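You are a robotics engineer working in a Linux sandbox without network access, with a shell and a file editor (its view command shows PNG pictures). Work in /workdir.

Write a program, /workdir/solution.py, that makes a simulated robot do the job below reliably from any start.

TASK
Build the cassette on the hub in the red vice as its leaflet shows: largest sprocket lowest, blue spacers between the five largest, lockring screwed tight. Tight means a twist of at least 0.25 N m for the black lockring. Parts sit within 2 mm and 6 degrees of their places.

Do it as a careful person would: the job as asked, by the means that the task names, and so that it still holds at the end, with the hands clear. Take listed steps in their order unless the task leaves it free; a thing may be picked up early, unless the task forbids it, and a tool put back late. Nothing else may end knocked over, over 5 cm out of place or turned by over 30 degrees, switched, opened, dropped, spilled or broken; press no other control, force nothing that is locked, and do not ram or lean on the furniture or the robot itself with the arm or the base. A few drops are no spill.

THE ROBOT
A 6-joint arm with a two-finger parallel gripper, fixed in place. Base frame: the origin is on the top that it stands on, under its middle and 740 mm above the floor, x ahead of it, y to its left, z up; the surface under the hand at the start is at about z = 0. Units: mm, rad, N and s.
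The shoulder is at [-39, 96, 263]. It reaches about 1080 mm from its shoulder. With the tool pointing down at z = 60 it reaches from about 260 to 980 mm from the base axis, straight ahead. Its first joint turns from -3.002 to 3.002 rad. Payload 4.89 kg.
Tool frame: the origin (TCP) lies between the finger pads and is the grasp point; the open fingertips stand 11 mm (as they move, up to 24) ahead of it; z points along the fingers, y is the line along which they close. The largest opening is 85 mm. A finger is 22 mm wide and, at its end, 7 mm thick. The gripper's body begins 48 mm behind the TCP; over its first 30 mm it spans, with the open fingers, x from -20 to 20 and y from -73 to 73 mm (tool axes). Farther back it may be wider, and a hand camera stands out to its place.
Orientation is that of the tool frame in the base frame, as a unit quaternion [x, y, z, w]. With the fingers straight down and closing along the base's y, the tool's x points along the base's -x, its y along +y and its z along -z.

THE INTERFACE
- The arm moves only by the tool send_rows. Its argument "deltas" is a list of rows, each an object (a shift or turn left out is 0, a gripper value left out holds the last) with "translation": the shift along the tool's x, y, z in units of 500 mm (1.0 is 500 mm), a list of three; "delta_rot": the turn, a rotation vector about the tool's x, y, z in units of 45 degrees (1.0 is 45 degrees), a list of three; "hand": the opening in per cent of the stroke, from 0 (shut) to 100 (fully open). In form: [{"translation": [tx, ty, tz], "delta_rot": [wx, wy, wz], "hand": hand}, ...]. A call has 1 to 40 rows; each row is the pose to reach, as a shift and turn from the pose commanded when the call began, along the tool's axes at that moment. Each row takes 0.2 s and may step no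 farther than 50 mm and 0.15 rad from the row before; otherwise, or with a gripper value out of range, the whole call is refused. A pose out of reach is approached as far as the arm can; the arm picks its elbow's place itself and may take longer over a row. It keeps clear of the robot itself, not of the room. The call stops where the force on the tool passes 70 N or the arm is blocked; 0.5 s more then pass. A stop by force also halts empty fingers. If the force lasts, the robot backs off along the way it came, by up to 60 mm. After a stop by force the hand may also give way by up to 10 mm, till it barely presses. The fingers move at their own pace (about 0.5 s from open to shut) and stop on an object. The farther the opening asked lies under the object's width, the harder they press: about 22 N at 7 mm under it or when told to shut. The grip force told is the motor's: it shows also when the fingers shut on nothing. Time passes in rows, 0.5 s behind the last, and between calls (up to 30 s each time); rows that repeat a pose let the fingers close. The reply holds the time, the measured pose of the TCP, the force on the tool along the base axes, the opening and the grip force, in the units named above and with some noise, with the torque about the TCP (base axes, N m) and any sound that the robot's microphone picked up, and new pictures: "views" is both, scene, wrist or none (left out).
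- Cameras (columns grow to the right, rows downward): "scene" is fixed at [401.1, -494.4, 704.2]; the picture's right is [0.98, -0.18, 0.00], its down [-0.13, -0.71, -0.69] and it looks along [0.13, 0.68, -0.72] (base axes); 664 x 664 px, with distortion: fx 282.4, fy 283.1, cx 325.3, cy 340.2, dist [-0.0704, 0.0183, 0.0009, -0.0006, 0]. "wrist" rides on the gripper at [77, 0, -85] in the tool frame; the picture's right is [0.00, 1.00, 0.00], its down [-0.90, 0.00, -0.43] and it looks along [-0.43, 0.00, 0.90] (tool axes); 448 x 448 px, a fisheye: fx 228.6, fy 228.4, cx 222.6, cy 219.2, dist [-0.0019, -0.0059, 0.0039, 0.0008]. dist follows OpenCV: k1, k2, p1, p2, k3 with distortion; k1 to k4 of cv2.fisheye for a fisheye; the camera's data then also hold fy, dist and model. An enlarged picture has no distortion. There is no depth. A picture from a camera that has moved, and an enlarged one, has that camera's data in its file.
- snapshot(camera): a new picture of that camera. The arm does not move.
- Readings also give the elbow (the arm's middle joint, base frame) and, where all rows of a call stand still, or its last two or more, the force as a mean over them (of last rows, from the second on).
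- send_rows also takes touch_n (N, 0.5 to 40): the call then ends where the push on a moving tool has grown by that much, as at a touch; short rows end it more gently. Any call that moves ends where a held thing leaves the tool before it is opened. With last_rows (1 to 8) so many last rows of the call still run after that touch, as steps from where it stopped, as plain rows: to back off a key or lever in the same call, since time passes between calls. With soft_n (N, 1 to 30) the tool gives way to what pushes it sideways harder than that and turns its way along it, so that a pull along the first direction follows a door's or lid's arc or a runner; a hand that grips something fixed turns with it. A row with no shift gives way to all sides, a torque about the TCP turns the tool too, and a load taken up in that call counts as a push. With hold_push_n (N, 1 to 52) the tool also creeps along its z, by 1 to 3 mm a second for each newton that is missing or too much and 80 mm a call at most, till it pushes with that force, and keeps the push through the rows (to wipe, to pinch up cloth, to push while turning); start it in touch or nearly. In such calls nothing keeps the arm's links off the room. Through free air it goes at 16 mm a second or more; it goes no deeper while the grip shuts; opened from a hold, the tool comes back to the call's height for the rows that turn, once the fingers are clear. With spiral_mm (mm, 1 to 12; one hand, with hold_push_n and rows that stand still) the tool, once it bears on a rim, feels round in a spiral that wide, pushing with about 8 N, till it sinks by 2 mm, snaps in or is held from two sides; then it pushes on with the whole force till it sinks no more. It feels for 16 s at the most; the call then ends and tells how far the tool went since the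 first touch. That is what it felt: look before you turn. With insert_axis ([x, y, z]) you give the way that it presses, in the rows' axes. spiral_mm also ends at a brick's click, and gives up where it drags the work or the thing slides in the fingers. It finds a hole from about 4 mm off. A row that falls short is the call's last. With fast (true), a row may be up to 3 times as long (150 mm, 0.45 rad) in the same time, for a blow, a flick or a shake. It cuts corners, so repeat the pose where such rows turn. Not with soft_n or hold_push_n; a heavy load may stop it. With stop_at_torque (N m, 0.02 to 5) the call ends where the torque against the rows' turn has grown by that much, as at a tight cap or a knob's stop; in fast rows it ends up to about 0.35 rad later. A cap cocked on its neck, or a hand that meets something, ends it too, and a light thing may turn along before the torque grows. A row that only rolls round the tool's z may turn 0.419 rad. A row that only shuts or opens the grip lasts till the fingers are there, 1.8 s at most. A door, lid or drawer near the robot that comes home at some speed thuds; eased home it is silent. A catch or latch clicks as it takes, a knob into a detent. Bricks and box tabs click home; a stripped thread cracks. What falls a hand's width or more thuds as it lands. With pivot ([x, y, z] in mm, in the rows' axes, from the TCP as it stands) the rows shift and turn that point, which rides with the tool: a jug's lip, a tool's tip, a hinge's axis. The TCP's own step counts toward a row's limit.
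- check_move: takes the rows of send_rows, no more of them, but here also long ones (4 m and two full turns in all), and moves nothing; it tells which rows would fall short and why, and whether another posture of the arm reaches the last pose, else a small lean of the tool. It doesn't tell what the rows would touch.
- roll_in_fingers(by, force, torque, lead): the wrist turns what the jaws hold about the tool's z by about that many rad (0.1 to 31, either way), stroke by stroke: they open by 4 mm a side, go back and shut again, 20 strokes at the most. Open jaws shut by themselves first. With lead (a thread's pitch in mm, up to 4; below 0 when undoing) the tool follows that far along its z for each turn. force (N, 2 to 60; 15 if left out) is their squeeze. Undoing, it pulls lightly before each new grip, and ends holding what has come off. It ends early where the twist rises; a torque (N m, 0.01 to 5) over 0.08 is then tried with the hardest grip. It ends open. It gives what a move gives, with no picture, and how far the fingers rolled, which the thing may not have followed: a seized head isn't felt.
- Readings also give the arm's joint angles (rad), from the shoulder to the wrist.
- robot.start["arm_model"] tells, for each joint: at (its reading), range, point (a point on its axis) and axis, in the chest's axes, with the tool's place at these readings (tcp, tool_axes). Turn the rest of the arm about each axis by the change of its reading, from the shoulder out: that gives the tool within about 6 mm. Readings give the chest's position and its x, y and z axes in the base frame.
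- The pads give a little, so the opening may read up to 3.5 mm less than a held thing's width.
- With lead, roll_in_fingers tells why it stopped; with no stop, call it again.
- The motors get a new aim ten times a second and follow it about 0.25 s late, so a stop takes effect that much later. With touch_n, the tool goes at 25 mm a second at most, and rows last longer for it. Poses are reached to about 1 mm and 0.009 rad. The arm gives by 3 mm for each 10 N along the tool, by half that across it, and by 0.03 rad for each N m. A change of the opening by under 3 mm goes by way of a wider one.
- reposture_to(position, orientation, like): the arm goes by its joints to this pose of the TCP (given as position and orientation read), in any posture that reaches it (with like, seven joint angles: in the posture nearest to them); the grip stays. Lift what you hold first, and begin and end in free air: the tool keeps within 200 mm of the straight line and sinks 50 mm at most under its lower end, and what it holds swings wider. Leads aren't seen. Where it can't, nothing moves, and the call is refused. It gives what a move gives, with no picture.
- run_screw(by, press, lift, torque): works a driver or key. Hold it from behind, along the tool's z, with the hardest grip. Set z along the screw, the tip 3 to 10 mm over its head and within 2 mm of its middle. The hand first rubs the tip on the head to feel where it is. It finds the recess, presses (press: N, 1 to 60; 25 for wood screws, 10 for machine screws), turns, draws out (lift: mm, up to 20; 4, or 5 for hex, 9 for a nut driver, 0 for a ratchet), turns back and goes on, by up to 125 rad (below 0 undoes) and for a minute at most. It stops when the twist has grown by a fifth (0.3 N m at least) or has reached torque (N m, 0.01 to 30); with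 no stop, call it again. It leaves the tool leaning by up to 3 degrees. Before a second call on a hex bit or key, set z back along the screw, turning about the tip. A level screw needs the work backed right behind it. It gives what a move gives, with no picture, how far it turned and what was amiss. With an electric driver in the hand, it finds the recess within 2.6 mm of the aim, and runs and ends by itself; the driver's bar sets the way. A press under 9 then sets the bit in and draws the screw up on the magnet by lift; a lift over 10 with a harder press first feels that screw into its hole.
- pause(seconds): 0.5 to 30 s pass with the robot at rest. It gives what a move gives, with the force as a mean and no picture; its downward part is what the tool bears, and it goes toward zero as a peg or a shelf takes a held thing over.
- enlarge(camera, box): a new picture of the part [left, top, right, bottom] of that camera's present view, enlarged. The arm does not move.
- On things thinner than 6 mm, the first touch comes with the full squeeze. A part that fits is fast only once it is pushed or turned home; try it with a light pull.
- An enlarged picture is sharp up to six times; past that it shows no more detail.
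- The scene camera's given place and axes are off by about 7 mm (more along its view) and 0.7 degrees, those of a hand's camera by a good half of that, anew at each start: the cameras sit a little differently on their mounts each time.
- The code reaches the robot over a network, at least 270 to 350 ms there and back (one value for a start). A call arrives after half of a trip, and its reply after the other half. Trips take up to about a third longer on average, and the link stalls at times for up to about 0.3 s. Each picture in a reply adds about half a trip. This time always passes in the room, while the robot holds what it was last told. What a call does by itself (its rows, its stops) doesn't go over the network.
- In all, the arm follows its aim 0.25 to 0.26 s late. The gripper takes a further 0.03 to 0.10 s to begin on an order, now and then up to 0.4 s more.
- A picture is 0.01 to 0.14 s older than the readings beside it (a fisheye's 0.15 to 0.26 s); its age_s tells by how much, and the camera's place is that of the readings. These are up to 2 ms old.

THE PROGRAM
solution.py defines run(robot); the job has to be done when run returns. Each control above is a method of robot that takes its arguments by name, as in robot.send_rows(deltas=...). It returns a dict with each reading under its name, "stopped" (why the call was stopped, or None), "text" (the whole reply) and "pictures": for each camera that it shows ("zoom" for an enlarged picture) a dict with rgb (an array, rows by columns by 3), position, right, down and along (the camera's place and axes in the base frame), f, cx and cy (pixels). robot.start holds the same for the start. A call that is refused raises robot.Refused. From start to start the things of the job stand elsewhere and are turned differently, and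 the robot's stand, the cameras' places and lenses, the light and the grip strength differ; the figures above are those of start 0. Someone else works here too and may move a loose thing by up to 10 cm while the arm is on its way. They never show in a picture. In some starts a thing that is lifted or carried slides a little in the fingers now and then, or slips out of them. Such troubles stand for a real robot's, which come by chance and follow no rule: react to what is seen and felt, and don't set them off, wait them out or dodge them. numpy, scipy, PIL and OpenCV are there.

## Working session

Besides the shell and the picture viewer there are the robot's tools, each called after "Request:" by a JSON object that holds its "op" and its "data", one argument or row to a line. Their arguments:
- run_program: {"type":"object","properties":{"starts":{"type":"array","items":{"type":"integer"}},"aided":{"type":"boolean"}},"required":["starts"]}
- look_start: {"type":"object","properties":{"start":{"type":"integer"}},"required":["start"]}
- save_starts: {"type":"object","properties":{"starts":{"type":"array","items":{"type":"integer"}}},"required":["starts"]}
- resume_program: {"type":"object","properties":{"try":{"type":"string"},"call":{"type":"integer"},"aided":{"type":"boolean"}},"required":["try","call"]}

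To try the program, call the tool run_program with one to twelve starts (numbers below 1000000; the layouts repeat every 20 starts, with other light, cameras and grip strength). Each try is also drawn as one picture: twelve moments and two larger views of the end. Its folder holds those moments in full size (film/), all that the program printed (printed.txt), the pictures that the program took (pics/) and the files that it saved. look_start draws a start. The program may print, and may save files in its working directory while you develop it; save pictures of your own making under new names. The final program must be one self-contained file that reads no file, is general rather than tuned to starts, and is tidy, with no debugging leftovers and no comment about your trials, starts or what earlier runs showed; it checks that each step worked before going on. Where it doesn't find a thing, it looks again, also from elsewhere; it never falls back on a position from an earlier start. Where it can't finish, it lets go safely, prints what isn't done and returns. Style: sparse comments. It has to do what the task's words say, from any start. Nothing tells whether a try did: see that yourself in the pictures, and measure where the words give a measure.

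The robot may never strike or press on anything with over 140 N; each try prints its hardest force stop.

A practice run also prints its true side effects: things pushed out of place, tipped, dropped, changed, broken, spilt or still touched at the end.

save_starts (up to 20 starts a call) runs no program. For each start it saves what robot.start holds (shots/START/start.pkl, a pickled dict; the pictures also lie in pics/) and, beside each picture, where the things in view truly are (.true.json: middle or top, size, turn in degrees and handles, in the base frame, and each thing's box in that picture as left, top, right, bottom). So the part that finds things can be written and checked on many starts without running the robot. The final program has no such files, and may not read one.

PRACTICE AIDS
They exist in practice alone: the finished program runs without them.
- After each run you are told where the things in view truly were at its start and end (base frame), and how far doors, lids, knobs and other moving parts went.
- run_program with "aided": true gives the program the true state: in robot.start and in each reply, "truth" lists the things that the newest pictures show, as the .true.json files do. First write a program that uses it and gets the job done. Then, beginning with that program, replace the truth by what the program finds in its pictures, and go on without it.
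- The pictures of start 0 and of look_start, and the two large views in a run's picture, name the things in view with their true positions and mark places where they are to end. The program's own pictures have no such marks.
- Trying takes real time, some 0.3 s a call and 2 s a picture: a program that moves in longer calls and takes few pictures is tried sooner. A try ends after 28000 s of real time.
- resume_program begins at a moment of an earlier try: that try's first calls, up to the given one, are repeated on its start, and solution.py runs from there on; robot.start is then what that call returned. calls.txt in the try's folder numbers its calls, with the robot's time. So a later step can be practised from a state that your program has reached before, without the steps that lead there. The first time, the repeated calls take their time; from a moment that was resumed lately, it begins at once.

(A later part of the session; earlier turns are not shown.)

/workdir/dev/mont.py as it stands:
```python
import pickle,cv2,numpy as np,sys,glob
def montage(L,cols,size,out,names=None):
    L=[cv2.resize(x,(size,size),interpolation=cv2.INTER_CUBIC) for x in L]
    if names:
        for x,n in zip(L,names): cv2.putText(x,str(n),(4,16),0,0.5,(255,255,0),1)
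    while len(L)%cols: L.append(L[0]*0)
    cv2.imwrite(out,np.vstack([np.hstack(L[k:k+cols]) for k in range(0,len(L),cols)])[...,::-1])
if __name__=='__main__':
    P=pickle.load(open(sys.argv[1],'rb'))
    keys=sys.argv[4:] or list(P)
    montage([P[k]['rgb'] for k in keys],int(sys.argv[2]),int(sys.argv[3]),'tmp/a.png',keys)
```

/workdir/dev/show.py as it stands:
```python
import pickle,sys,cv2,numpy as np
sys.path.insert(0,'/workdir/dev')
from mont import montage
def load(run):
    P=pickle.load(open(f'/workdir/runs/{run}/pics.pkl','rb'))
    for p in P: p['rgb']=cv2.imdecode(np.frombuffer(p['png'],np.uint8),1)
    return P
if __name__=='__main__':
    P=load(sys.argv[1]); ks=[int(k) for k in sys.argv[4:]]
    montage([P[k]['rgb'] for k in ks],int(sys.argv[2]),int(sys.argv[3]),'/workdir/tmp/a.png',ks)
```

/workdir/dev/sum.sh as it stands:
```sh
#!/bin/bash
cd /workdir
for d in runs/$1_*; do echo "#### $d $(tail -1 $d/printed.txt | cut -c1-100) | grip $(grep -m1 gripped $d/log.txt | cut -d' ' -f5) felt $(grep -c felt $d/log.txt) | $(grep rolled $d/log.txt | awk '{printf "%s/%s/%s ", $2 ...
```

Request:
{"op": "run_program", "data": {
  "starts": [121,122,123,126,127,131,132,134,135,136,138,140]
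}}

```text
start 121: the program ran to its end; ended at 524 s after 266 calls; force stops 0; side effects: none; picture: runs/022_start121/film.png
truly, at the start (base frame, mm): eighteen-tooth sprocket middle [204.0, 382.0, 15.0], turned 44.0 degrees; sprocket spacer middle [371.0, 753.0, 15.0], turned 46.0 degrees; seventeen-tooth sprocket middle [131.0, 458.0, 15.0], turned 44.0 degrees; sprocket spacer middle [534.0, 713.0, 15.0], turned 46.0 degrees; sixteen-tooth sprocket middle [61.0, 532.0, 15.0], turned 44.0 degrees; sprocket spacer middle [480.0, 765.0, 15.0], turned 46.0 degrees; fifteen-tooth sprocket middle [276.0, 450.0, 15.0], turned 44.0 degrees; sprocket spacer middle [426.0, 817.0, 15.0], turned 46.0 degrees; fourteen-tooth sprocket middle [204.0, 527.0, 15.0], turned 44.0 degrees; thirteen-tooth sprocket middle [133.0, 601.0, 16.0], turned 44.0 degrees; twelve-tooth sprocket middle [468.0, 659.0, 16.0], turned 46.0 degrees; black lockring middle [273.0, 748.0, 7.0], turned 42.0 degrees; sprocket rest middle [168.0, 492.0, 7.0], turned 44.0 degrees; leaflet middle [123.0, 869.0, 133.0], turned 48.0 degrees; ball ring middle [-49.0, 444.0, 8.0], turned 45.0 degrees; gear ring middle [15.0, 380.0, 15.0], turned 45.0 degrees
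truly, at the end (base frame, mm): eighteen-tooth sprocket middle [276.0, 642.0, 119.0], turned 45.0 degrees; seventeen-tooth sprocket middle [277.0, 642.0, 124.0], turned 45.0 degrees; sixteen-tooth sprocket middle [276.0, 642.0, 129.0], turned 45.0 degrees; fifteen-tooth sprocket middle [277.0, 642.0, 134.0], turned 45.0 degrees; fourteen-tooth sprocket middle [277.0, 641.0, 139.0], turned 44.0 degrees; thirteen-tooth sprocket middle [277.0, 642.0, 142.0], turned 45.0 degrees; twelve-tooth sprocket middle [277.0, 642.0, 147.0], turned 45.0 degrees; black lockring middle [277.0, 642.0, 150.0], turned -95.0 degrees; sprocket rest middle [168.0, 492.0, 7.0], turned 44.0 degrees; spacer rest middle [450.0, 735.0, 7.0], turned 46.0 degrees; leaflet middle [123.0, 869.0, 133.0], turned 48.0 degrees; valve core box middle [574.0, 819.0, 12.0], turned 40.0 degrees; gear ring middle [15.0, 380.0, 15.0], turned 45.0 degrees; ball ring middle [-49.0, 444.0, 8.0], turned 45.0 degrees; planet cage middle [79.0, 316.0, 14.0], turned 45.0 degrees; puncture kit middle [648.0, 751.0, 11.0], turned 131.0 degrees
The cassette is built and its lockring is tight.

start 122: the program ran to its end; ended at 516 s after 265 calls; force stops 0; side effects: none; picture: runs/022_start122/film.png
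truly, at the start (base frame, mm): eighteen-tooth sprocket middle [250.0, 405.0, 15.0], turned 45.0 degrees; sprocket spacer middle [383.0, 676.0, 15.0], turned 18.0 degrees; seventeen-tooth sprocket middle [175.0, 479.0, 15.0], turned 45.0 degrees; sprocket spacer middle [510.0, 565.0, 15.0], turned 18.0 degrees; sixteen-tooth sprocket middle [101.0, 551.0, 15.0], turned 45.0 degrees; sprocket spacer middle [486.0, 636.0, 15.0], turned 18.0 degrees; fifteen-tooth sprocket middle [320.0, 477.0, 15.0], turned 45.0 degrees; sprocket spacer middle [462.0, 707.0, 15.0], turned 18.0 degrees; fourteen-tooth sprocket middle [245.0, 550.0, 15.0], turned 45.0 degrees; thirteen-tooth sprocket middle [172.0, 622.0, 16.0], turned 45.0 degrees; twelve-tooth sprocket middle [426.0, 548.0, 16.0], turned 18.0 degrees; black lockring middle [325.0, 765.0, 7.0], turned 107.0 degrees; leaflet middle [-330.0, 436.0, 133.0], turned 45.0 degrees; ball ring middle [-48.0, 444.0, 8.0], turned 45.0 degrees; large ball cage middle [-140.0, 402.0, 3.0], turned 45.0 degrees; gear ring middle [15.0, 380.0, 15.0], turned 45.0 degrees
truly, at the end (base frame, mm): eighteen-tooth sprocket middle [277.0, 642.0, 119.0], turned 45.0 degrees; seventeen-tooth sprocket middle [277.0, 642.0, 124.0], turned 45.0 degrees; sixteen-tooth sprocket middle [277.0, 642.0, 129.0], turned 45.0 degrees; fifteen-tooth sprocket middle [277.0, 642.0, 134.0], turned 45.0 degrees; fourteen-tooth sprocket middle [277.0, 642.0, 139.0], turned 47.0 degrees; thirteen-tooth sprocket middle [277.0, 642.0, 142.0], turned 46.0 degrees; twelve-tooth sprocket middle [277.0, 642.0, 147.0], turned 45.0 degrees; black lockring middle [277.0, 642.0, 150.0], turned -5.0 degrees; sprocket rest middle [210.0, 515.0, 7.0], turned 45.0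 degrees; spacer rest middle [446.0, 623.0, 7.0], turned 18.0 degrees; leaflet middle [76.0, 843.0, 133.0], turned 45.0 degrees; valve core box middle [574.0, 819.0, 12.0], turned 40.0 degrees; gear ring middle [15.0, 380.0, 15.0], turned 45.0 degrees; ball ring middle [-48.0, 444.0, 8.0], turned 45.0 degrees; planet cage middle [79.0, 317.0, 14.0], turned 45.0 degrees; puncture kit middle [648.0, 752.0, 11.0], turned 131.0 degrees
The cassette is built and its lockring is tight.

start 123: the program ran to its end; ended at 570 s after 273 calls; force stops 0; side effects: none; picture: runs/022_start123/film.png
truly, at the start (base frame, mm): eighteen-tooth sprocket middle [380.0, 107.0, 15.0], turned -1.0 degrees; sprocket spacer middle [742.0, 321.0, 16.0], turned 8.0 degrees; seventeen-tooth sprocket middle [381.0, 212.0, 15.0], turned -1.0 degrees; sprocket spacer middle [847.0, 190.0, 16.0], turned 8.0 degrees; sixteen-tooth sprocket middle [383.0, 315.0, 15.0], turned -1.0 degrees; sprocket spacer middle [836.0, 264.0, 16.0], turned 8.0 degrees; fifteen-tooth sprocket middle [480.0, 106.0, 15.0], turned -1.0 degrees; sprocket spacer middle [825.0, 338.0, 16.0], turned 8.0 degrees; fourteen-tooth sprocket middle [481.0, 211.0, 15.0], turned -1.0 degrees; thirteen-tooth sprocket middle [483.0, 314.0, 16.0], turned -1.0 degrees; twelve-tooth sprocket middle [761.0, 187.0, 16.0], turned 8.0 degrees; black lockring middle [659.0, 393.0, 7.0], turned 27.0 degrees; leaflet middle [471.0, 570.0, 133.0], turned 0.0 degrees; sprocket rest middle [431.0, 211.0, 7.0], turned -1.0 degrees; gear ring middle [230.0, 308.0, 15.0], turned 0.0 degrees; ball ring middle [230.0, 398.0, 8.0], turned 0.0 degrees
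truly, at the end (base frame, mm): eighteen-tooth sprocket middle [600.0, 308.0, 119.0], turned -2.0 degrees; seventeen-tooth sprocket middle [600.0, 308.0, 124.0], turned -3.0 degrees; sixteen-tooth sprocket middle [600.0, 308.0, 129.0], turned -1.0 degrees; fifteen-tooth sprocket middle [600.0, 307.0, 134.0], turned -1.0 degrees; fourteen-tooth sprocket middle [600.0, 308.0, 139.0], turned 0.0 degrees; thirteen-tooth sprocket middle [600.0, 308.0, 142.0], turned 0.0 degrees; twelve-tooth sprocket middle [600.0, 308.0, 147.0], turned 0.0 degrees; black lockring middle [600.0, 308.0, 150.0], turned -103.0 degrees; sprocket rest middle [431.0, 211.0, 7.0], turned -1.0 degrees; spacer rest middle [794.0, 258.0, 7.0], turned 8.0 degrees; leaflet middle [471.0, 570.0, 133.0], turned 0.0 degrees; valve core box middle [935.0, 223.0, 12.0], turned -5.0 degrees; gear ring middle [230.0, 308.0, 15.0], turned 0.0 degrees; ball ring middle [230.0, 398.0, 8.0], turned 0.0 degrees; planet cage middle [230.0, 218.0, 14.0], turned 0.0 degrees; puncture kit middle [940.0, 123.0, 11.0], turned 86.0 degrees
The cassette is built and its lockring is tight.

start 126: the program ran to its end; ended at 549 s after 279 calls; force stops 0; side effects: none; picture: runs/022_start126/film.png
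truly, at the start (base frame, mm): eighteen-tooth sprocket middle [472.0, 91.0, 15.0], turned 13.0 degrees; sprocket spacer middle [674.0, 180.0, 15.0], turned 17.0 degrees; seventeen-tooth sprocket middle [449.0, 194.0, 15.0], turned 13.0 degrees; sprocket spacer middle [798.0, 67.0, 15.0], turned 17.0 degrees; sixteen-tooth sprocket middle [427.0, 294.0, 15.0], turned 13.0 degrees; sprocket spacer middle [776.0, 139.0, 15.0], turned 17.0 degrees; fifteen-tooth sprocket middle [569.0, 113.0, 15.0], turned 13.0 degrees; sprocket spacer middle [754.0, 210.0, 15.0], turned 17.0 degrees; fourteen-tooth sprocket middle [547.0, 215.0, 15.0], turned 13.0 degrees; thirteen-tooth sprocket middle [524.0, 316.0, 16.0], turned 13.0 degrees; twelve-tooth sprocket middle [714.0, 51.0, 16.0], turned 17.0 degrees; black lockring middle [791.0, 313.0, 7.0], turned -19.0 degrees; ball ring middle [280.0, 348.0, 8.0], turned 0.0 degrees; gear ring middle [280.0, 258.0, 15.0], turned 0.0 degrees
truly, at the end (base frame, mm): eighteen-tooth sprocket middle [650.0, 258.0, 119.0], turned 0.0 degrees; seventeen-tooth sprocket middle [650.0, 258.0, 124.0], turned 0.0 degrees; sixteen-tooth sprocket middle [650.0, 257.0, 129.0], turned -1.0 degrees; fifteen-tooth sprocket middle [650.0, 257.0, 134.0], turned 0.0 degrees; fourteen-tooth sprocket middle [650.0, 257.0, 139.0], turned 0.0 degrees; thirteen-tooth sprocket middle [650.0, 258.0, 142.0], turned 0.0 degrees; twelve-tooth sprocket middle [650.0, 258.0, 147.0], turned -1.0 degrees; black lockring middle [650.0, 258.0, 150.0], turned 162.0 degrees; spacer rest middle [736.0, 126.0, 7.0], turned 17.0 degrees; sprocket rest middle [498.0, 205.0, 7.0], turned 13.0 degrees; leaflet middle [634.0, 521.0, 133.0], turned 2.0 degrees; valve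 core box middle [985.0, 173.0, 12.0], turned -5.0 degrees; gear ring middle [280.0, 258.0, 15.0], turned 0.0 degrees; ball ring middle [280.0, 348.0, 8.0], turned 0.0 degrees; planet cage middle [280.0, 168.0, 14.0], turned 0.0 degrees; puncture kit middle [990.0, 73.0, 11.0], turned 86.0 degrees
The cassette is built and its lockring is tight.

start 127: the program ran to its end; ended at 613 s after 302 calls; force stops 0; side effects: none; picture: runs/022_start127/film.png
truly, at the start (base frame, mm): eighteen-tooth sprocket middle [365.0, 197.0, 15.0], turned 12.0 degrees; sprocket spacer middle [728.0, 318.0, 16.0], turned -18.0 degrees; seventeen-tooth sprocket middle [343.0, 300.0, 15.0], turned 12.0 degrees; sprocket spacer middle [763.0, 154.0, 16.0], turned -18.0 degrees; sixteen-tooth sprocket middle [322.0, 401.0, 15.0], turned 12.0 degrees; sprocket spacer middle [787.0, 225.0, 16.0], turned -18.0 degrees; fifteen-tooth sprocket middle [462.0, 217.0, 15.0], turned 12.0 degrees; sprocket spacer middle [810.0, 297.0, 16.0], turned -18.0 degrees; fourteen-tooth sprocket middle [441.0, 320.0, 15.0], turned 12.0 degrees; thirteen-tooth sprocket middle [420.0, 421.0, 16.0], turned 12.0 degrees; twelve-tooth sprocket middle [686.0, 190.0, 16.0], turned -18.0 degrees; black lockring middle [775.0, 435.0, 7.0], turned -6.0 degrees; leaflet middle [25.0, 592.0, 133.0], turned 0.0 degrees; ball ring middle [230.0, 398.0, 8.0], turned 0.0 degrees; large ball cage middle [135.0, 433.0, 3.0], turned 0.0 degrees; sliding clutch middle [135.0, 358.0, 4.0], turned 0.0 degrees
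truly, at the end (base frame, mm): eighteen-tooth sprocket middle [600.0, 307.0, 119.0], turned 0.0 degrees; seventeen-tooth sprocket middle [600.0, 307.0, 124.0], turned 0.0 degrees; sixteen-tooth sprocket middle [600.0, 308.0, 129.0], turned 0.0 degrees; fifteen-tooth sprocket middle [600.0, 308.0, 134.0], turned 0.0 degrees; fourteen-tooth sprocket middle [600.0, 308.0, 139.0], turned -2.0 degrees; thirteen-tooth sprocket middle [600.0, 308.0, 142.0], turned -2.0 degrees; twelve-tooth sprocket middle [600.0, 308.0, 147.0], turned -2.0 degrees; black lockring middle [600.0, 308.0, 150.0], turned 171.0 degrees; spacer rest middle [746.0, 239.0, 7.0], turned -18.0 degrees; sprocket rest middle [392.0, 310.0, 7.0], turned 12.0 degrees; leaflet middle [597.0, 587.0, 133.0], turned -1.0 degrees; valve core box middle [935.0, 223.0, 12.0], turned -5.0 degrees; gear ring middle [230.0, 308.0, 15.0], turned 0.0 degrees; ball ring middle [230.0, 398.0, 8.0], turned 0.0 degrees; planet cage middle [230.0, 218.0, 14.0], turned 0.0 degrees; puncture kit middle [940.0, 123.0, 11.0], turned 86.0 degrees
Trying the lockring again: it is not on the thread.
The cassette is built and its lockring is tight.

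start 131: the program ran to its end; ended at 584 s after 297 calls; force stops 0; side effects: none; picture: runs/022_start131/film.png
truly, at the start (base frame, mm): eighteen-tooth sprocket middle [347.0, 146.0, 15.0], turned 3.0 degrees; sprocket spacer middle [779.0, 270.0, 16.0], turned -34.0 degrees; seventeen-tooth sprocket middle [342.0, 251.0, 15.0], turned 3.0 degrees; sprocket spacer middle [767.0, 102.0, 16.0], turned -34.0 degrees; sixteen-tooth sprocket middle [336.0, 354.0, 15.0], turned 3.0 degrees; sprocket spacer middle [809.0, 164.0, 16.0], turned -34.0 degrees; fifteen-tooth sprocket middle [447.0, 152.0, 15.0], turned 3.0 degrees; sprocket spacer middle [852.0, 226.0, 16.0], turned -34.0 degrees; fourteen-tooth sprocket middle [441.0, 257.0, 15.0], turned 3.0 degrees; thirteen-tooth sprocket middle [436.0, 360.0, 16.0], turned 3.0 degrees; twelve-tooth sprocket middle [702.0, 158.0, 16.0], turned -34.0 degrees; black lockring middle [672.0, 383.0, 7.0], turned 162.0 degrees; spacer rest middle [774.0, 188.0, 7.0], turned -34.0 degrees; sprocket rest middle [392.0, 254.0, 7.0], turned 3.0 degrees
truly, at the end (base frame, mm): eighteen-tooth sprocket middle [599.0, 258.0, 119.0], turned 0.0 degrees; seventeen-tooth sprocket middle [599.0, 259.0, 124.0], turned 1.0 degrees; sixteen-tooth sprocket middle [599.0, 258.0, 129.0], turned 0.0 degrees; fifteen-tooth sprocket middle [599.0, 258.0, 134.0], turned 0.0 degrees; fourteen-tooth sprocket middle [599.0, 258.0, 139.0], turned -1.0 degrees; thirteen-tooth sprocket middle [599.0, 258.0, 142.0], turned -1.0 degrees; twelve-tooth sprocket middle [599.0, 258.0, 147.0], turned 0.0 degrees; black lockring middle [599.0, 258.0, 150.0], turned 10.0 degrees; spacer rest middle [774.0, 188.0, 7.0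], turned -34.0 degrees; sprocket rest middle [392.0, 254.0, 7.0], turned 3.0 degrees; leaflet middle [602.0, 538.0, 133.0], turned 0.0 degrees; valve core box middle [934.0, 173.0, 12.0], turned -5.0 degrees; gear ring middle [229.0, 258.0, 15.0], turned 0.0 degrees; ball ring middle [229.0, 348.0, 8.0], turned 0.0 degrees; planet cage middle [229.0, 168.0, 14.0], turned 0.0 degrees; puncture kit middle [939.0, 73.0, 11.0], turned 86.0 degrees
The cassette is built and its lockring is tight.

start 132: the program ran to its end; ended at 533 s after 270 calls; force stops 0; side effects: none; picture: runs/022_start132/film.png
truly, at the start (base frame, mm): eighteen-tooth sprocket middle [282.0, 416.0, 15.0], turned 56.0 degrees; sprocket spacer middle [400.0, 680.0, 15.0], turned 32.0 degrees; seventeen-tooth sprocket middle [195.0, 475.0, 15.0], turned 56.0 degrees; sprocket spacer middle [549.0, 603.0, 15.0], turned 32.0 degrees; sixteen-tooth sprocket middle [109.0, 533.0, 15.0], turned 56.0 degrees; sprocket spacer middle [509.0, 666.0, 15.0], turned 32.0 degrees; fifteen-tooth sprocket middle [338.0, 499.0, 15.0], turned 56.0 degrees; fourteen-tooth sprocket middle [251.0, 558.0, 15.0], turned 56.0 degrees; thirteen-tooth sprocket middle [165.0, 616.0, 16.0], turned 56.0 degrees; twelve-tooth sprocket middle [472.0, 566.0, 16.0], turned 32.0 degrees; black lockring middle [352.0, 751.0, 7.0], turned 70.0 degrees; sprocket rest middle [223.0, 517.0, 7.0], turned 56.0 degrees; gear ring middle [15.0, 380.0, 15.0], turned 45.0 degrees; ball ring middle [-49.0, 444.0, 8.0], turned 45.0 degrees; planet cage middle [79.0, 316.0, 14.0], turned 45.0 degrees; leaflet middle [61.0, 829.0, 133.0], turned 43.0 degrees
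truly, at the end (base frame, mm): eighteen-tooth sprocket middle [277.0, 642.0, 119.0], turned 46.0 degrees; seventeen-tooth sprocket middle [276.0, 642.0, 124.0], turned 46.0 degrees; sixteen-tooth sprocket middle [277.0, 642.0, 129.0], turned 45.0 degrees; fifteen-tooth sprocket middle [276.0, 642.0, 134.0], turned 45.0 degrees; fourteen-tooth sprocket middle [277.0, 642.0, 139.0], turned 45.0 degrees; thirteen-tooth sprocket middle [277.0, 641.0, 142.0], turned 45.0 degrees; twelve-tooth sprocket middle [277.0, 641.0, 147.0], turned 45.0 degrees; black lockring middle [277.0, 642.0, 150.0], turned -99.0 degrees; sprocket rest middle [219.0, 514.0, 7.0], turned 55.0 degrees; spacer rest middle [473.0, 644.0, 7.0], turned 32.0 degrees; leaflet middle [61.0, 829.0, 133.0], turned 43.0 degrees; valve core box middle [574.0, 819.0, 12.0], turned 40.0 degrees; gear ring middle [15.0, 380.0, 15.0], turned 45.0 degrees; ball ring middle [-49.0, 444.0, 8.0], turned 45.0 degrees; planet cage middle [79.0, 316.0, 14.0], turned 45.0 degrees; puncture kit middle [648.0, 751.0, 11.0], turned 131.0 degrees
The cassette is built and its lockring is tight.

start 134: the program ran to its end; ended at 588 s after 270 calls; force stops 0; side effects: none; picture: runs/022_start134/film.png
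truly, at the start (base frame, mm): eighteen-tooth sprocket middle [355.0, 153.0, 15.0], turned -6.0 degrees; sprocket spacer middle [706.0, 296.0, 16.0], turned -21.0 degrees; seventeen-tooth sprocket middle [366.0, 258.0, 15.0], turned -6.0 degrees; sprocket spacer middle [734.0, 131.0, 16.0], turned -21.0 degrees; sixteen-tooth sprocket middle [376.0, 360.0, 15.0], turned -6.0 degrees; sprocket spacer middle [761.0, 201.0, 16.0], turned -21.0 degrees; fifteen-tooth sprocket middle [455.0, 144.0, 15.0], turned -6.0 degrees; sprocket spacer middle [787.0, 271.0, 16.0], turned -21.0 degrees; fourteen-tooth sprocket middle [465.0, 248.0, 15.0], turned -6.0 degrees; thirteen-tooth sprocket middle [475.0, 351.0, 16.0], turned -6.0 degrees; twelve-tooth sprocket middle [658.0, 170.0, 16.0], turned -21.0 degrees; black lockring middle [623.0, 394.0, 7.0], turned -112.0 degrees; sprocket rest middle [416.0, 253.0, 7.0], turned -6.0 degrees; spacer rest middle [721.0, 216.0, 7.0], turned -21.0 degrees; leaflet middle [615.0, 548.0, 133.0], turned 1.0 degrees
truly, at the end (base frame, mm): eighteen-tooth sprocket middle [599.0, 258.0, 119.0], turned 0.0 degrees; seventeen-tooth sprocket middle [599.0, 258.0, 124.0], turned 0.0 degrees; sixteen-tooth sprocket middle [599.0, 258.0, 129.0], turned 1.0 degrees; fifteen-tooth sprocket middle [599.0, 259.0, 134.0], turned -1.0 degrees; fourteen-tooth sprocket middle [599.0, 258.0, 139.0], turned 2.0 degrees; thirteen-tooth sprocket middle [599.0, 259.0, 142.0], turned 2.0 degrees; twelve-tooth sprocket middle [599.0, 258.0, 147.0], turned 0.0 degrees; black lockring middle [599.0, 258.0, 150.0], turned 132.0 degrees; spacer rest middle [721.0, 216.0, 7.0], turned -21.0 degrees; sprocket rest middle [416.0, 253.0, 7.0], turned -6.0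 degrees; leaflet middle [615.0, 548.0, 133.0], turned 1.0 degrees; valve core box middle [934.0, 173.0, 12.0], turned -5.0 degrees; gear ring middle [229.0, 258.0, 15.0], turned 0.0 degrees; ball ring middle [229.0, 348.0, 8.0], turned 0.0 degrees; planet cage middle [229.0, 168.0, 14.0], turned 0.0 degrees; puncture kit middle [939.0, 73.0, 11.0], turned 86.0 degrees
The cassette is built and its lockring is tight.

start 135: the program ran to its end; ended at 545 s after 273 calls; force stops 0; side effects: none; picture: runs/022_start135/film.png
truly, at the start (base frame, mm): eighteen-tooth sprocket middle [395.0, 97.0, 15.0], turned 12.0 degrees; sprocket spacer middle [718.0, 292.0, 16.0], turned -7.0 degrees; seventeen-tooth sprocket middle [374.0, 200.0, 15.0], turned 12.0 degrees; sprocket spacer middle [786.0, 139.0, 16.0], turned -7.0 degrees; sixteen-tooth sprocket middle [353.0, 300.0, 15.0], turned 12.0 degrees; sprocket spacer middle [794.0, 213.0, 16.0], turned -7.0 degrees; fifteen-tooth sprocket middle [493.0, 117.0, 15.0], turned 12.0 degrees; sprocket spacer middle [803.0, 288.0, 16.0], turned -7.0 degrees; fourteen-tooth sprocket middle [472.0, 220.0, 15.0], turned 12.0 degrees; thirteen-tooth sprocket middle [451.0, 320.0, 16.0], turned 12.0 degrees; twelve-tooth sprocket middle [703.0, 158.0, 16.0], turned -7.0 degrees; black lockring middle [677.0, 381.0, 7.0], turned 9.0 degrees; spacer rest middle [752.0, 218.0, 7.0], turned -7.0 degrees; sprocket rest middle [423.0, 210.0, 7.0], turned 12.0 degrees; leaflet middle [554.0, 542.0, 133.0], turned 0.0 degrees
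truly, at the end (base frame, mm): eighteen-tooth sprocket middle [599.0, 258.0, 119.0], turned 0.0 degrees; seventeen-tooth sprocket middle [599.0, 258.0, 124.0], turned 1.0 degrees; sixteen-tooth sprocket middle [599.0, 258.0, 129.0], turned -1.0 degrees; fifteen-tooth sprocket middle [599.0, 258.0, 134.0], turned 0.0 degrees; fourteen-tooth sprocket middle [599.0, 258.0, 139.0], turned 1.0 degrees; thirteen-tooth sprocket middle [599.0, 258.0, 142.0], turned 0.0 degrees; twelve-tooth sprocket middle [599.0, 258.0, 147.0], turned 0.0 degrees; black lockring middle [599.0, 258.0, 150.0], turned -146.0 degrees; spacer rest middle [752.0, 218.0, 7.0], turned -7.0 degrees; sprocket rest middle [423.0, 210.0, 7.0], turned 12.0 degrees; leaflet middle [554.0, 542.0, 133.0], turned 0.0 degrees; valve core box middle [934.0, 173.0, 12.0], turned -5.0 degrees; gear ring middle [229.0, 258.0, 15.0], turned 0.0 degrees; ball ring middle [229.0, 348.0, 8.0], turned 0.0 degrees; planet cage middle [229.0, 168.0, 14.0], turned 0.0 degrees; puncture kit middle [939.0, 73.0, 11.0], turned 86.0 degrees
The cassette is built and its lockring is tight.

start 136: the program ran to its end; ended at 651 s after 286 calls; force stops 0; side effects: none; picture: runs/022_start136/film.png
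truly, at the start (base frame, mm): eighteen-tooth sprocket middle [281.0, 400.0, 15.0], turned 64.0 degrees; sprocket spacer middle [351.0, 703.0, 15.0], turned 52.0 degrees; seventeen-tooth sprocket middle [187.0, 446.0, 15.0], turned 64.0 degrees; sprocket spacer middle [518.0, 681.0, 15.0], turned 52.0 degrees; sixteen-tooth sprocket middle [94.0, 491.0, 15.0], turned 64.0 degrees; sprocket spacer middle [459.0, 727.0, 15.0], turned 52.0 degrees; fifteen-tooth sprocket middle [325.0, 490.0, 15.0], turned 64.0 degrees; sprocket spacer middle [399.0, 773.0, 15.0], turned 52.0 degrees; fourteen-tooth sprocket middle [230.0, 536.0, 15.0], turned 64.0 degrees; thirteen-tooth sprocket middle [138.0, 581.0, 16.0], turned 64.0 degrees; twelve-tooth sprocket middle [458.0, 620.0, 16.0], turned 52.0 degrees; black lockring middle [276.0, 778.0, 7.0], turned 63.0 degrees; sprocket rest middle [209.0, 491.0, 7.0], turned 64.0 degrees
truly, at the end (base frame, mm): eighteen-tooth sprocket middle [277.0, 642.0, 119.0], turned 43.0 degrees; seventeen-tooth sprocket middle [277.0, 642.0, 124.0], turned 43.0 degrees; sixteen-tooth sprocket middle [277.0, 642.0, 129.0], turned 45.0 degrees; fifteen-tooth sprocket middle [277.0, 642.0, 134.0], turned 45.0 degrees; fourteen-tooth sprocket middle [277.0, 642.0, 139.0], turned 45.0 degrees; thirteen-tooth sprocket middle [277.0, 642.0, 142.0], turned 45.0 degrees; twelve-tooth sprocket middle [277.0, 642.0, 147.0], turned 45.0 degrees; black lockring middle [277.0, 642.0, 150.0], turned -68.0 degrees; sprocket rest middle [209.0, 491.0, 7.0], turned 64.0 degrees; spacer rest middle [433.0, 699.0, 7.0], turned 56.0 degrees; leaflet middle [105.0, 879.0, 133.0], turned 46.0 degrees; valve core box middle [574.0, 819.0, 12.0], turned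 40.0 degrees; gear ring middle [15.0, 380.0, 15.0], turned 45.0 degrees; ball ring middle [-48.0, 444.0, 8.0], turned 45.0 degrees; planet cage middle [79.0, 317.0, 14.0], turned 45.0 degrees; puncture kit middle [648.0, 752.0, 11.0], turned 131.0 degrees
The cassette is built and its lockring is tight.

start 138: the program ran to its end; ended at 571 s after 274 calls; force stops 0; side effects: none; picture: runs/022_start138/film.png
truly, at the start (base frame, mm): eighteen-tooth sprocket middle [371.0, 122.0, 15.0], turned 15.0 degrees; sprocket spacer middle [650.0, 197.0, 15.0], turned -8.0 degrees; seventeen-tooth sprocket middle [344.0, 223.0, 15.0], turned 15.0 degrees; sprocket spacer middle [715.0, 42.0, 15.0], turned -8.0 degrees; sixteen-tooth sprocket middle [318.0, 323.0, 15.0], turned 15.0 degrees; sprocket spacer middle [725.0, 116.0, 15.0], turned -8.0 degrees; fifteen-tooth sprocket middle [467.0, 147.0, 15.0], turned 15.0 degrees; sprocket spacer middle [735.0, 191.0, 15.0], turned -8.0 degrees; fourteen-tooth sprocket middle [441.0, 249.0, 15.0], turned 15.0 degrees; thirteen-tooth sprocket middle [414.0, 348.0, 16.0], turned 15.0 degrees; twelve-tooth sprocket middle [632.0, 63.0, 16.0], turned -8.0 degrees; black lockring middle [692.0, 307.0, 7.0], turned -32.0 degrees
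truly, at the end (base frame, mm): eighteen-tooth sprocket middle [550.0, 258.0, 119.0], turned -1.0 degrees; seventeen-tooth sprocket middle [550.0, 258.0, 124.0], turned 0.0 degrees; sixteen-tooth sprocket middle [550.0, 258.0, 129.0], turned -2.0 degrees; fifteen-tooth sprocket middle [550.0, 258.0, 134.0], turned -2.0 degrees; fourteen-tooth sprocket middle [550.0, 258.0, 139.0], turned -2.0 degrees; thirteen-tooth sprocket middle [550.0, 258.0, 142.0], turned -1.0 degrees; twelve-tooth sprocket middle [550.0, 258.0, 147.0], turned 0.0 degrees; black lockring middle [550.0, 258.0, 150.0], turned 156.0 degrees; sprocket rest middle [392.0, 236.0, 7.0], turned 15.0 degrees; spacer rest middle [683.0, 122.0, 7.0], turned -8.0 degrees; leaflet middle [550.0, 526.0, 133.0], turned -1.0 degrees; valve core box middle [885.0, 173.0, 12.0], turned -5.0 degrees; gear ring middle [180.0, 258.0, 15.0], turned 0.0 degrees; ball ring middle [180.0, 348.0, 8.0], turned 0.0 degrees; planet cage middle [180.0, 168.0, 14.0], turned 0.0 degrees; puncture kit middle [890.0, 73.0, 11.0], turned 86.0 degrees
The cassette is built and its lockring is tight.

start 140: the program ran to its end; ended at 527 s after 267 calls; force stops 0; side effects: none; picture: runs/022_start140/film.png
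truly, at the start (base frame, mm): eighteen-tooth sprocket middle [395.0, 68.0, 15.0], turned -13.0 degrees; sprocket spacer middle [788.0, 269.0, 15.0], turned -3.0 degrees; seventeen-tooth sprocket middle [419.0, 170.0, 15.0], turned -13.0 degrees; sprocket spacer middle [865.0, 119.0, 15.0], turned -3.0 degrees; sixteen-tooth sprocket middle [443.0, 271.0, 15.0], turned -13.0 degrees; sprocket spacer middle [869.0, 194.0, 15.0], turned -3.0 degrees; fifteen-tooth sprocket middle [492.0, 45.0, 15.0], turned -13.0 degrees; sprocket spacer middle [873.0, 269.0, 15.0], turned -3.0 degrees; fourteen-tooth sprocket middle [517.0, 147.0, 15.0], turned -13.0 degrees; thirteen-tooth sprocket middle [540.0, 248.0, 16.0], turned -13.0 degrees; twelve-tooth sprocket middle [781.0, 134.0, 16.0], turned -3.0 degrees; black lockring middle [754.0, 386.0, 7.0], turned 18.0 degrees; sprocket rest middle [468.0, 159.0, 7.0], turned -13.0 degrees
truly, at the end (base frame, mm): eighteen-tooth sprocket middle [649.0, 259.0, 119.0], turned 0.0 degrees; seventeen-tooth sprocket middle [649.0, 258.0, 124.0], turned 0.0 degrees; sixteen-tooth sprocket middle [649.0, 258.0, 129.0], turned 0.0 degrees; fifteen-tooth sprocket middle [649.0, 258.0, 134.0], turned 0.0 degrees; fourteen-tooth sprocket middle [649.0, 258.0, 139.0], turned 0.0 degrees; thirteen-tooth sprocket middle [649.0, 258.0, 142.0], turned 1.0 degrees; twelve-tooth sprocket middle [649.0, 258.0, 147.0], turned 0.0 degrees; black lockring middle [649.0, 258.0, 150.0], turned -141.0 degrees; spacer rest middle [826.0, 197.0, 7.0], turned -3.0 degrees; sprocket rest middle [468.0, 159.0, 7.0], turned -13.0 degrees; leaflet middle [550.0, 533.0, 133.0], turned 1.0 degrees; valve core box middle [984.0, 173.0, 12.0], turned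 -5.0 degrees; gear ring middle [279.0, 258.0, 15.0], turned 0.0 degrees; ball ring middle [279.0, 348.0, 8.0], turned 0.0 degrees; planet cage middle [279.0, 168.0, 14.0], turned 0.0 degrees; puncture kit middle [989.0, 73.0, 11.0], turned 86.0 degrees
The cassette is built and its lockring is tight.
```

```bash
cd /workdir && cp solution.py tmp/sol_022_debug.py && cp -r src tmp/src_022; dev/sum.sh 022 | cut -c1-200; sed -n '/== lockring/,$p' runs/022_start127/log.txt | cut -c1-170
```

```text
#### runs/022_start121 The cassette is built and its lockring is tight. | grip 36.8 felt 3 | 12.5/6/None 10.18/5/None 4.38/4/the  ring [-0.8   0.07  9.02] 0.3 0.71
#### runs/022_start122 The cassette is built and its lockring is tight. | grip 32.5 felt 2 | 12.5/6/None 9.21/5/None 5.25/4/the  ring [-0.34  0.07  8.78] 0.7 0.69
#### runs/022_start123 The cassette is built and its lockring is tight. | grip 32.1 felt 7 | 12.5/6/None 8.31/4/None 6.67/4/the  ring [0.02 0.95 9.38] 0.3 0.69
#### runs/022_start126 The cassette is built and its lockring is tight. | grip 40.1 felt 6 | 12.5/6/None 7.8/4/None 6.82/4/the  ring [-0.27  0.73  9.03] 0.4 0.7
#### runs/022_start127 The cassette is built and its lockring is tight. | grip 31.1 felt 6 | 12.5/6/None 8.88/4/None 6.16/4/the  ring [-0.02  0.6   9.12] 0.4 0.69
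     15-tooth  pushed: lowest 1.82 [pic 47]
     15-tooth  pressed -1.31
     12-tooth  pressed 0.99
     12-tooth  pressed -1.01
     lockring MISHAP it is not on the thread [pic 73]
#### runs/022_start131 The cassette is built and its lockring is tight. | grip 41.1 felt 5 | 12.5/6/None 9.32/5/None 5.25/4/the  ring [-0.24  0.72  9.16] 0.2 0.72
#### runs/022_start132 The cassette is built and its lockring is tight. | grip 20.8 felt 3 | 12.5/6/None 10.96/5/None 3.6/3/the  ring [-0.28  0.3   9.04] 1.5 0.71
#### runs/022_start134 The cassette is built and its lockring is tight. | grip 22.1 felt 4 | 12.5/6/None 11.29/5/None 6.93/7/the  ring [-0.43  0.86  9.43] 0.3 0.68
#### runs/022_start135 The cassette is built and its lockring is tight. | grip 36.6 felt 6 | 12.5/6/None 8.32/4/None 6.3/4/the  ring [ 0.02 -0.04  8.71] 1.4 0.68
#### runs/022_start136 The cassette is built and its lockring is tight. | grip 23.8 felt 8 | 12.5/6/None 7.87/4/None 9.16/8/None 0.02/2/the  ring [-0.45  0.37  8.85] 0.4 0.73
     spacer  pressed -1.42
     spacer  pressed -1.57
#### runs/022_start138 The cassette is built and its lockring is tight. | grip 38.0 felt 9 | 12.5/6/None 7.52/4/None 7.0/5/the  ring [-0.07  0.05  8.45] 1.1 0.68
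#### runs/022_start140 The cassette is built and its lockring is tight. | grip 33.0 felt 2 | 12.5/6/None 8.71/4/None 5.95/4/the  ring [-0.22  0.78  9.17] 0.5 0.7
== lockring call 249 t 406.2 [pic 68]
 inspect lockring [774.97 434.85  15.04] 7.4 0.1 0.83
 plan 60.0 0 rails None merit 18.39 clear 22.57 [pic 69]
 again [775.   434.65  13.91] 7.2 1.2 0.63
 down [ 0.38 -0.45 -0.54] True
 gripped 40.7 40.8 30.7 [-0.36  0.4  15.19] [0.2, 0.2, -0.1] [pic 70]
 in hand [-0.91 -0.02 16.22] moved [-0.55 -0.02  1.03] tilt 1.3 dyaw -0.3 0.71 40.7
   stopped: stopped in row 4: the force on the tool changed by as much a [599.6 307.7 181.6] [-0.2, 0.0, -0.6] [pic 71]
 in hand [-0.77 -0.01 16.08] moved [ 0.14  0.   -0.14] tilt 0.4 dyaw 0.3 0.67 40.7
 off [ 0.05  0.49 17.17] 0.6 0.4
   stopped: stopped in row 3: the force on the tool changed by as much a [599.8 307.7 181.4] [0.0, 0.8, 0.3]
 lowered: top 3.96 lowest 4.96 xy [0.3  0.28] [0.0, 0.8, 0.3]
 felt: top 0.86 lowest 1.86 xy [-3.18 -3.66] [0.4, 1.3, 7.1] [pic 72]
 ring [-4.48 -4.45 15.73] 14.6 0.8
MISHAP it is not on the thread [pic 73]
 inspect lockring [595.42 303.47 164.73] 13.5 15.2 0.84
== lockring call 271 t 453.1
 plan 20.0 0 rails None merit 15.73 clear 20.0 [pic 74]
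 again [595.36 303.49 164.45] 14.1 14.7 0.79
 down [ 0.89 -0.56  1.04] True
 gripped 40.5 40.8 30.8 [-0.55  0.48 14.56] [0.2, -0.3, 0.0] [pic 75]
 in hand [-0.77 -0.06 17.23] moved [-0.22 -0.06  2.67] tilt 0.5 dyaw 14.3 0.75 40.5
   stopped: stopped in row 4: the force on the tool changed by as much a [599.3 307.6 182.9] [0.4, -0.3, 0.3] [pic 76]
 in hand [-0.49 -0.04 17.12] moved [ 0.28  0.02 -0.1 ] tilt 1.6 dyaw 0.0 0.69 40.5
 off [-0.6  -0.1  17.35] 1.3 1.6
   stopped: stopped in row 4: the force on the tool changed by as much a [599.8 307.8 182.5] [0.4, 0.8, -0.7]
 lowered: top 4.02 lowest 5.02 xy [-0.32 -0.17] [0.4, 0.8, -0.7]
   stopped: stopped in row 10: it sank and bears again, or is held from  [598.9 307.2 177.9] [-0.4, 0.5, -0.4]
 felt: top -0.58 lowest 0.42 xy [-1.14 -0.82] [-0.4, 0.5, -0.4] [pic 77]
 ring [-0.17 -0.16 13.16] 1.1 0.76
== roll call 291 t 485.8
 rolled 12.5 6 None [600.1 307.8 177.1] 59.5 [pic 78]
 ring [-0.27 -0.23 10.95] 1.0 0.74
== roll call 295 t 539.9
 rolled 8.88 4 None [600.5 308.2 176. ] 58.9 [pic 79]
 ring [0.02 0.36 9.54] 1.7 0.73
== roll call 299 t 573.6
 rolled 6.16 4 the twist at the wrist rose to the torque asked for [600.3 307.3 174.4] 58.7 [pic 80]
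 ring [-0.02  0.6   9.12] 0.4 0.69
```

View /workdir/runs/022_start127/film.png

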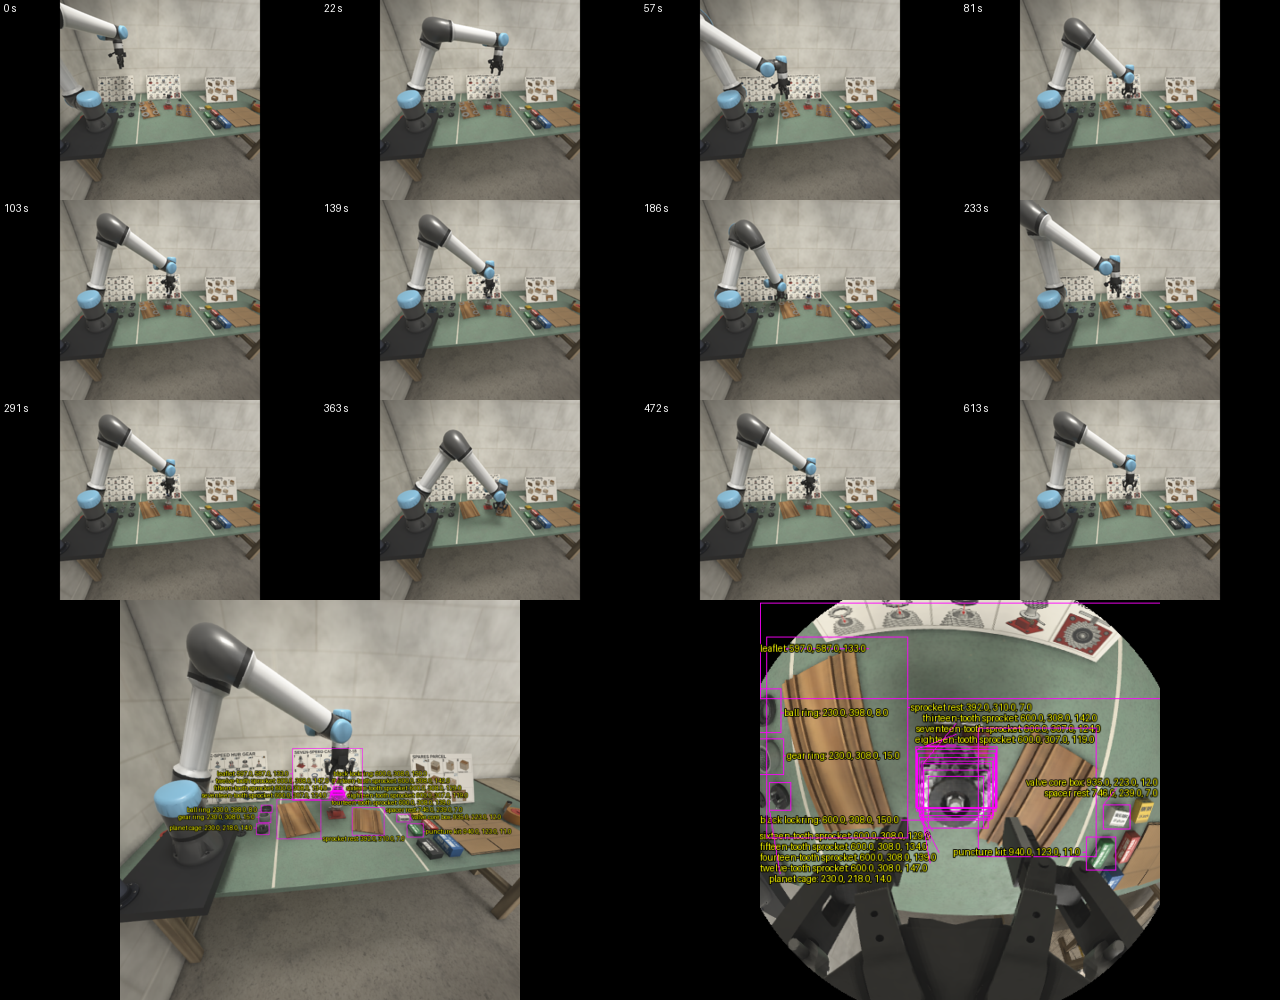

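```bash
cd /workdir && sed -n '/== 15-tooth/,/== spacer/p;/== 13-tooth/,/== lockring/p' runs/022_start127/log.txt | grep -v "inspect\|plan\|again\|down" | cut -c1-150; for d in runs/02*_start* runs/016*; do sed -n '/== lockring/,$p' $d/log.txt | grep -E " off|lowered|felt" | cut -c1-62 | tr '\n' '|'; echo; done | grep .; python3 dev/show.py 022_start127 3 400 66 67 71 72 76 77
```

```text
== 15-tooth sprocket call 143 t 229.8 [pic 43]
 gripped 62.0 61.71 30.8 [ 0.67 -0.27 11.34] [-0.1, 0.5, 0.2] [pic 45]
 in hand [-0.04 -0.18  9.53] moved [-0.71 -0.18 -1.81] tilt 4.3 dyaw -1.1 0.93 62.0 [pic 46]
 in hand [-0.05 -0.14  9.47] moved [-0.01  0.04 -0.06] tilt 0.2 dyaw -0.0 0.93 62.0
 off [-0.96 -0.4   4.18] -0.0 0.2
   stopped: stopped in row 5: the force on the tool changed by as much a [599.9 308.1 159.4] [0.1, -0.5, 0.7]
 lowered: top -0.22 lowest 7.42 xy [0.91 0.3 ] [0.1, -0.5, 0.7]
 felt: top -5.72 lowest 1.92 xy [ 0.18 -0.49] [-0.1, 0.5, -0.5]
 pushed: lowest 1.82 [pic 47]
 seated -1.73 yaw 1.7 tilt 2.5 0.12 144
 pressed -1.31
== spacer call 167 t 270.7 [pic 48]
== 13-tooth sprocket call 203 t 321.8 [pic 58]
 gripped 53.9 53.47 30.8 [ 0.84 -0.11 12.35] [-0.7, 0.3, 0.0] [pic 60]
 in hand [ 0.85 -0.18 12.74] moved [ 0.01 -0.18  0.38] tilt 0.4 dyaw -0.0 0.92 53.9 [pic 61]
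 in hand [ 0.89 -0.14 12.62] moved [ 0.03  0.04 -0.12] tilt 0.4 dyaw -0.0 0.95 53.9
 off [-0.81 -0.42  8.36] 0.1 0.4
 lowered: top -6.37 lowest -1.53 xy [ 0.22 -0.29] [-1.0, 0.6, 1.2] [pic 62]
 seated -1.2 yaw 0.1 tilt 1.7 0.59 147
== 12-tooth sprocket call 221 t 347.5 [pic 63]
 gripped 50.0 49.33 29.9 [ 0.31 -0.08 14.17] [-0.2, -0.5, 1.2] [pic 65]
 in hand [-0.14 -0.23 12.29] moved [-0.45 -0.23 -1.88] tilt 6.7 dyaw -2.1 0.51 50.0 [pic 66]
 in hand [-0.56 -0.26 12.23] moved [-0.42 -0.04 -0.06] tilt 2.0 dyaw 0.2 0.95 50.0
 off [-0.27  0.22  7.95] 0.3 2.0
 lowered: top 2.94 lowest -1.42 xy [-0.58 -0.56] [0.3, -1.2, 0.7]
 felt: top -0.53 lowest -4.9 xy [-4.02 -0.91] [1.1, 0.8, 4.9] [pic 67]
 seated -1.85 yaw -1.3 tilt 4.8 0.21 144
   stopped: stopped in row 8: the force on the tool changed by as much a [600.5 308.7 174.7] [0.9, -0.4, 0.9]
 pressed 0.99
 pressed -1.01
== lockring call 249 t 406.2 [pic 68]
 off [ 0.78 -0.19 15.13] -0.4 0.3| lowered: top -0.32 lowest 0.68 xy [-0.19 -0.23] [1.2, -0.1, -| felt: top -0.82 lowest 0.18 xy [-0.32 -0.55] [0.0, -1.4, 0.5]|
 off [ 0.59 -0.55 15.7 ] 0.2 0.7| lowered: top -0.38 lowest 0.62 xy [0.18 0.32] [-0.8, 0.2, -0.| felt: top -0.47 lowest 0.53 xy [0.2  0.21] [0.3, 0.9, 0.2] [p|
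 off [-0.35 -0.52 15.46] -0.1 0.9| lowered: top -0.49 lowest 0.51 xy [0.37 0.41] [0.2, -0.5, -0.| felt: top -0.49 lowest 0.51 xy [0.32 0.37] [0.3, 0.9, 0.6] [p|
 off [ 0.07 -0.75 15.19] -1.1 0.5| lowered: top 0.02 lowest 1.02 xy [ 0.11 -0.02] [0.6, -0.4, -0| felt: top -0.17 lowest 0.83 xy [ 0.16 -0.02] [1.2, 0.5, -0.7]|
 off [ 0.05  0.49 17.17] 0.6 0.4| lowered: top 3.96 lowest 4.96 xy [0.3  0.28] [0.0, 0.8, 0.3]| felt: top 0.86 lowest 1.86 xy [-3.18 -3.66] [0.4, 1.3, 7.1] [| off [-0.6  -0.1  17.35] 1.3 1.6| lowered: top 4.02 lowest 5.02 xy [-0.32 -0.17] [0.4, 0.8, -0.| felt: top -0.58 lowest 0.42 xy [-1.14 -0.82] [-0.4, 0.5, -0.4|
 off [-0.61  0.08 15.67] -0.2 0.3| lowered: top -0.14 lowest 0.86 xy [0.07 0.02] [0.4, 0.1, 1.0]| felt: top -0.14 lowest 0.86 xy [ 0.08 -0.04] [-0.5, 0.4, 0.0]|
 off [ 0.19 -0.56 16.49] 0.0 0.6| lowered: top 0.32 lowest 1.32 xy [ 0.03 -0.08] [0.8, -0.6, 0.| felt: top 0.12 lowest 1.12 xy [-0.05 -0.06] [-0.7, 0.1, -0.5]|
 off [ 0.71 -0.85 15.73] -0.3 0.4| lowered: top -0.15 lowest 0.85 xy [0.4  0.36] [-0.2, 0.2, 0.5| felt: top -0.45 lowest 0.55 xy [0.73 0.46] [-0.6, 0.9, 0.4] [|
 off [-1.06 -0.66 15.75] 0.1 0.6| lowered: top -0.77 lowest 0.23 xy [ 0.39 -0.06] [-0.9, -0.4, | felt: top -0.86 lowest 0.14 xy [0.85 0.06] [1.3, 0.2, 0.7] [p|
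 off [-0.25  0.19 13.9 ] -0.0 0.4| lowered: top -0.15 lowest 0.85 xy [0.37 0.12] [-0.5, -0.7, -0| felt: top -0.34 lowest 0.66 xy [ 0.38 -0.03] [-0.1, -0.9, 0.5|
 off [ 1.24  0.02 15.94] -0.2 0.7| lowered: top -0.55 lowest 0.45 xy [0.25 0.02] [0.1, -0.6, -0.| felt: top -0.84 lowest 0.16 xy [0.47 0.1 ] [-0.3, 0.8, 1.1] [|
 off [ 0.29 -0.09 13.73] -2.5 0.2| lowered: top -0.48 lowest 0.52 xy [0.2 0.3] [0.5, 1.2, -0.2]| felt: top -0.88 lowest 0.12 xy [0.33 0.38] [0.6, 0.3, 0.4] [p|
 off [-0.26  0.09 15.45] -0.2 0.3| lowered: top -0.28 lowest 0.72 xy [0.23 0.16] [0.5, -0.6, 0.6| felt: top -0.37 lowest 0.63 xy [0.23 0.14] [0.1, 0.0, 0.7] [p|
 off [ 0.18 -0.06 17.56] -0.1 0.2| lowered: top -0.39 lowest 0.61 xy [0.36 0.04] [0.9, 0.2, 1.0]| felt: top -0.49 lowest 0.51 xy [0.33 0.01] [-0.2, 0.9, 0.0] [|
 off [ 0.22  0.09 12.66] -1.3 1.0| lowered: top -0.35 lowest 0.65 xy [0.01 0.46] [2.0, -3.8, -0.| felt: top -2.14 lowest -1.14 xy [0.5 1.4] [-2.7, -0.2, 6.7] [|
 off [ 0.7  -0.53 15.65] -0.0 0.4| lowered: top 0.08 lowest 1.08 xy [-0.41 -0.15] [-0.1, -0.9, 0| felt: top 0.07 lowest 1.07 xy [-0.15 -0.02] [1.0, -0.3, 0.2] |
 off [ 0.11  0.71 15.61] 0.3 0.3| lowered: top -0.06 lowest 0.94 xy [-0.07 -0.25] [0.0, 0.7, 0.| felt: top -0.16 lowest 0.84 xy [-0.14 -0.19] [0.1, 0.8, 0.1] |
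 off [-0.02  0.11 13.75] 2.5 0.7| lowered: top -0.21 lowest 0.79 xy [-0.21  0.28] [-0.5, -0.1, | felt: top -0.2 lowest 0.8 xy [ 0.13 -0.52] [-0.1, 1.1, 0.3] [|
 off [ 0.1  -0.19 14.92] 0.0 0.5| lowered: top -0.33 lowest 0.67 xy [0.15 0.02] [0.2, -0.3, 0.4| felt: top -0.52 lowest 0.48 xy [0.12 0.07] [0.5, -0.6, 1.3] [|
 off [-0.05 -0.28 15.92] 0.2 0.4| lowered: top -0.16 lowest 0.84 xy [-0.12  0.22] [0.2, -0.5, 0| felt: top -0.35 lowest 0.65 xy [-0.06  0.24] [-0.3, -0.4, -0.|
 off [ 0.26 -1.26 15.65] 0.2 0.9| lowered: top -0.11 lowest 0.89 xy [0.22 0.26] [0.5, -0.7, -0.| felt: top -0.29 lowest 0.71 xy [0.14 0.27] [0.1, 0.9, -0.2] [|
```

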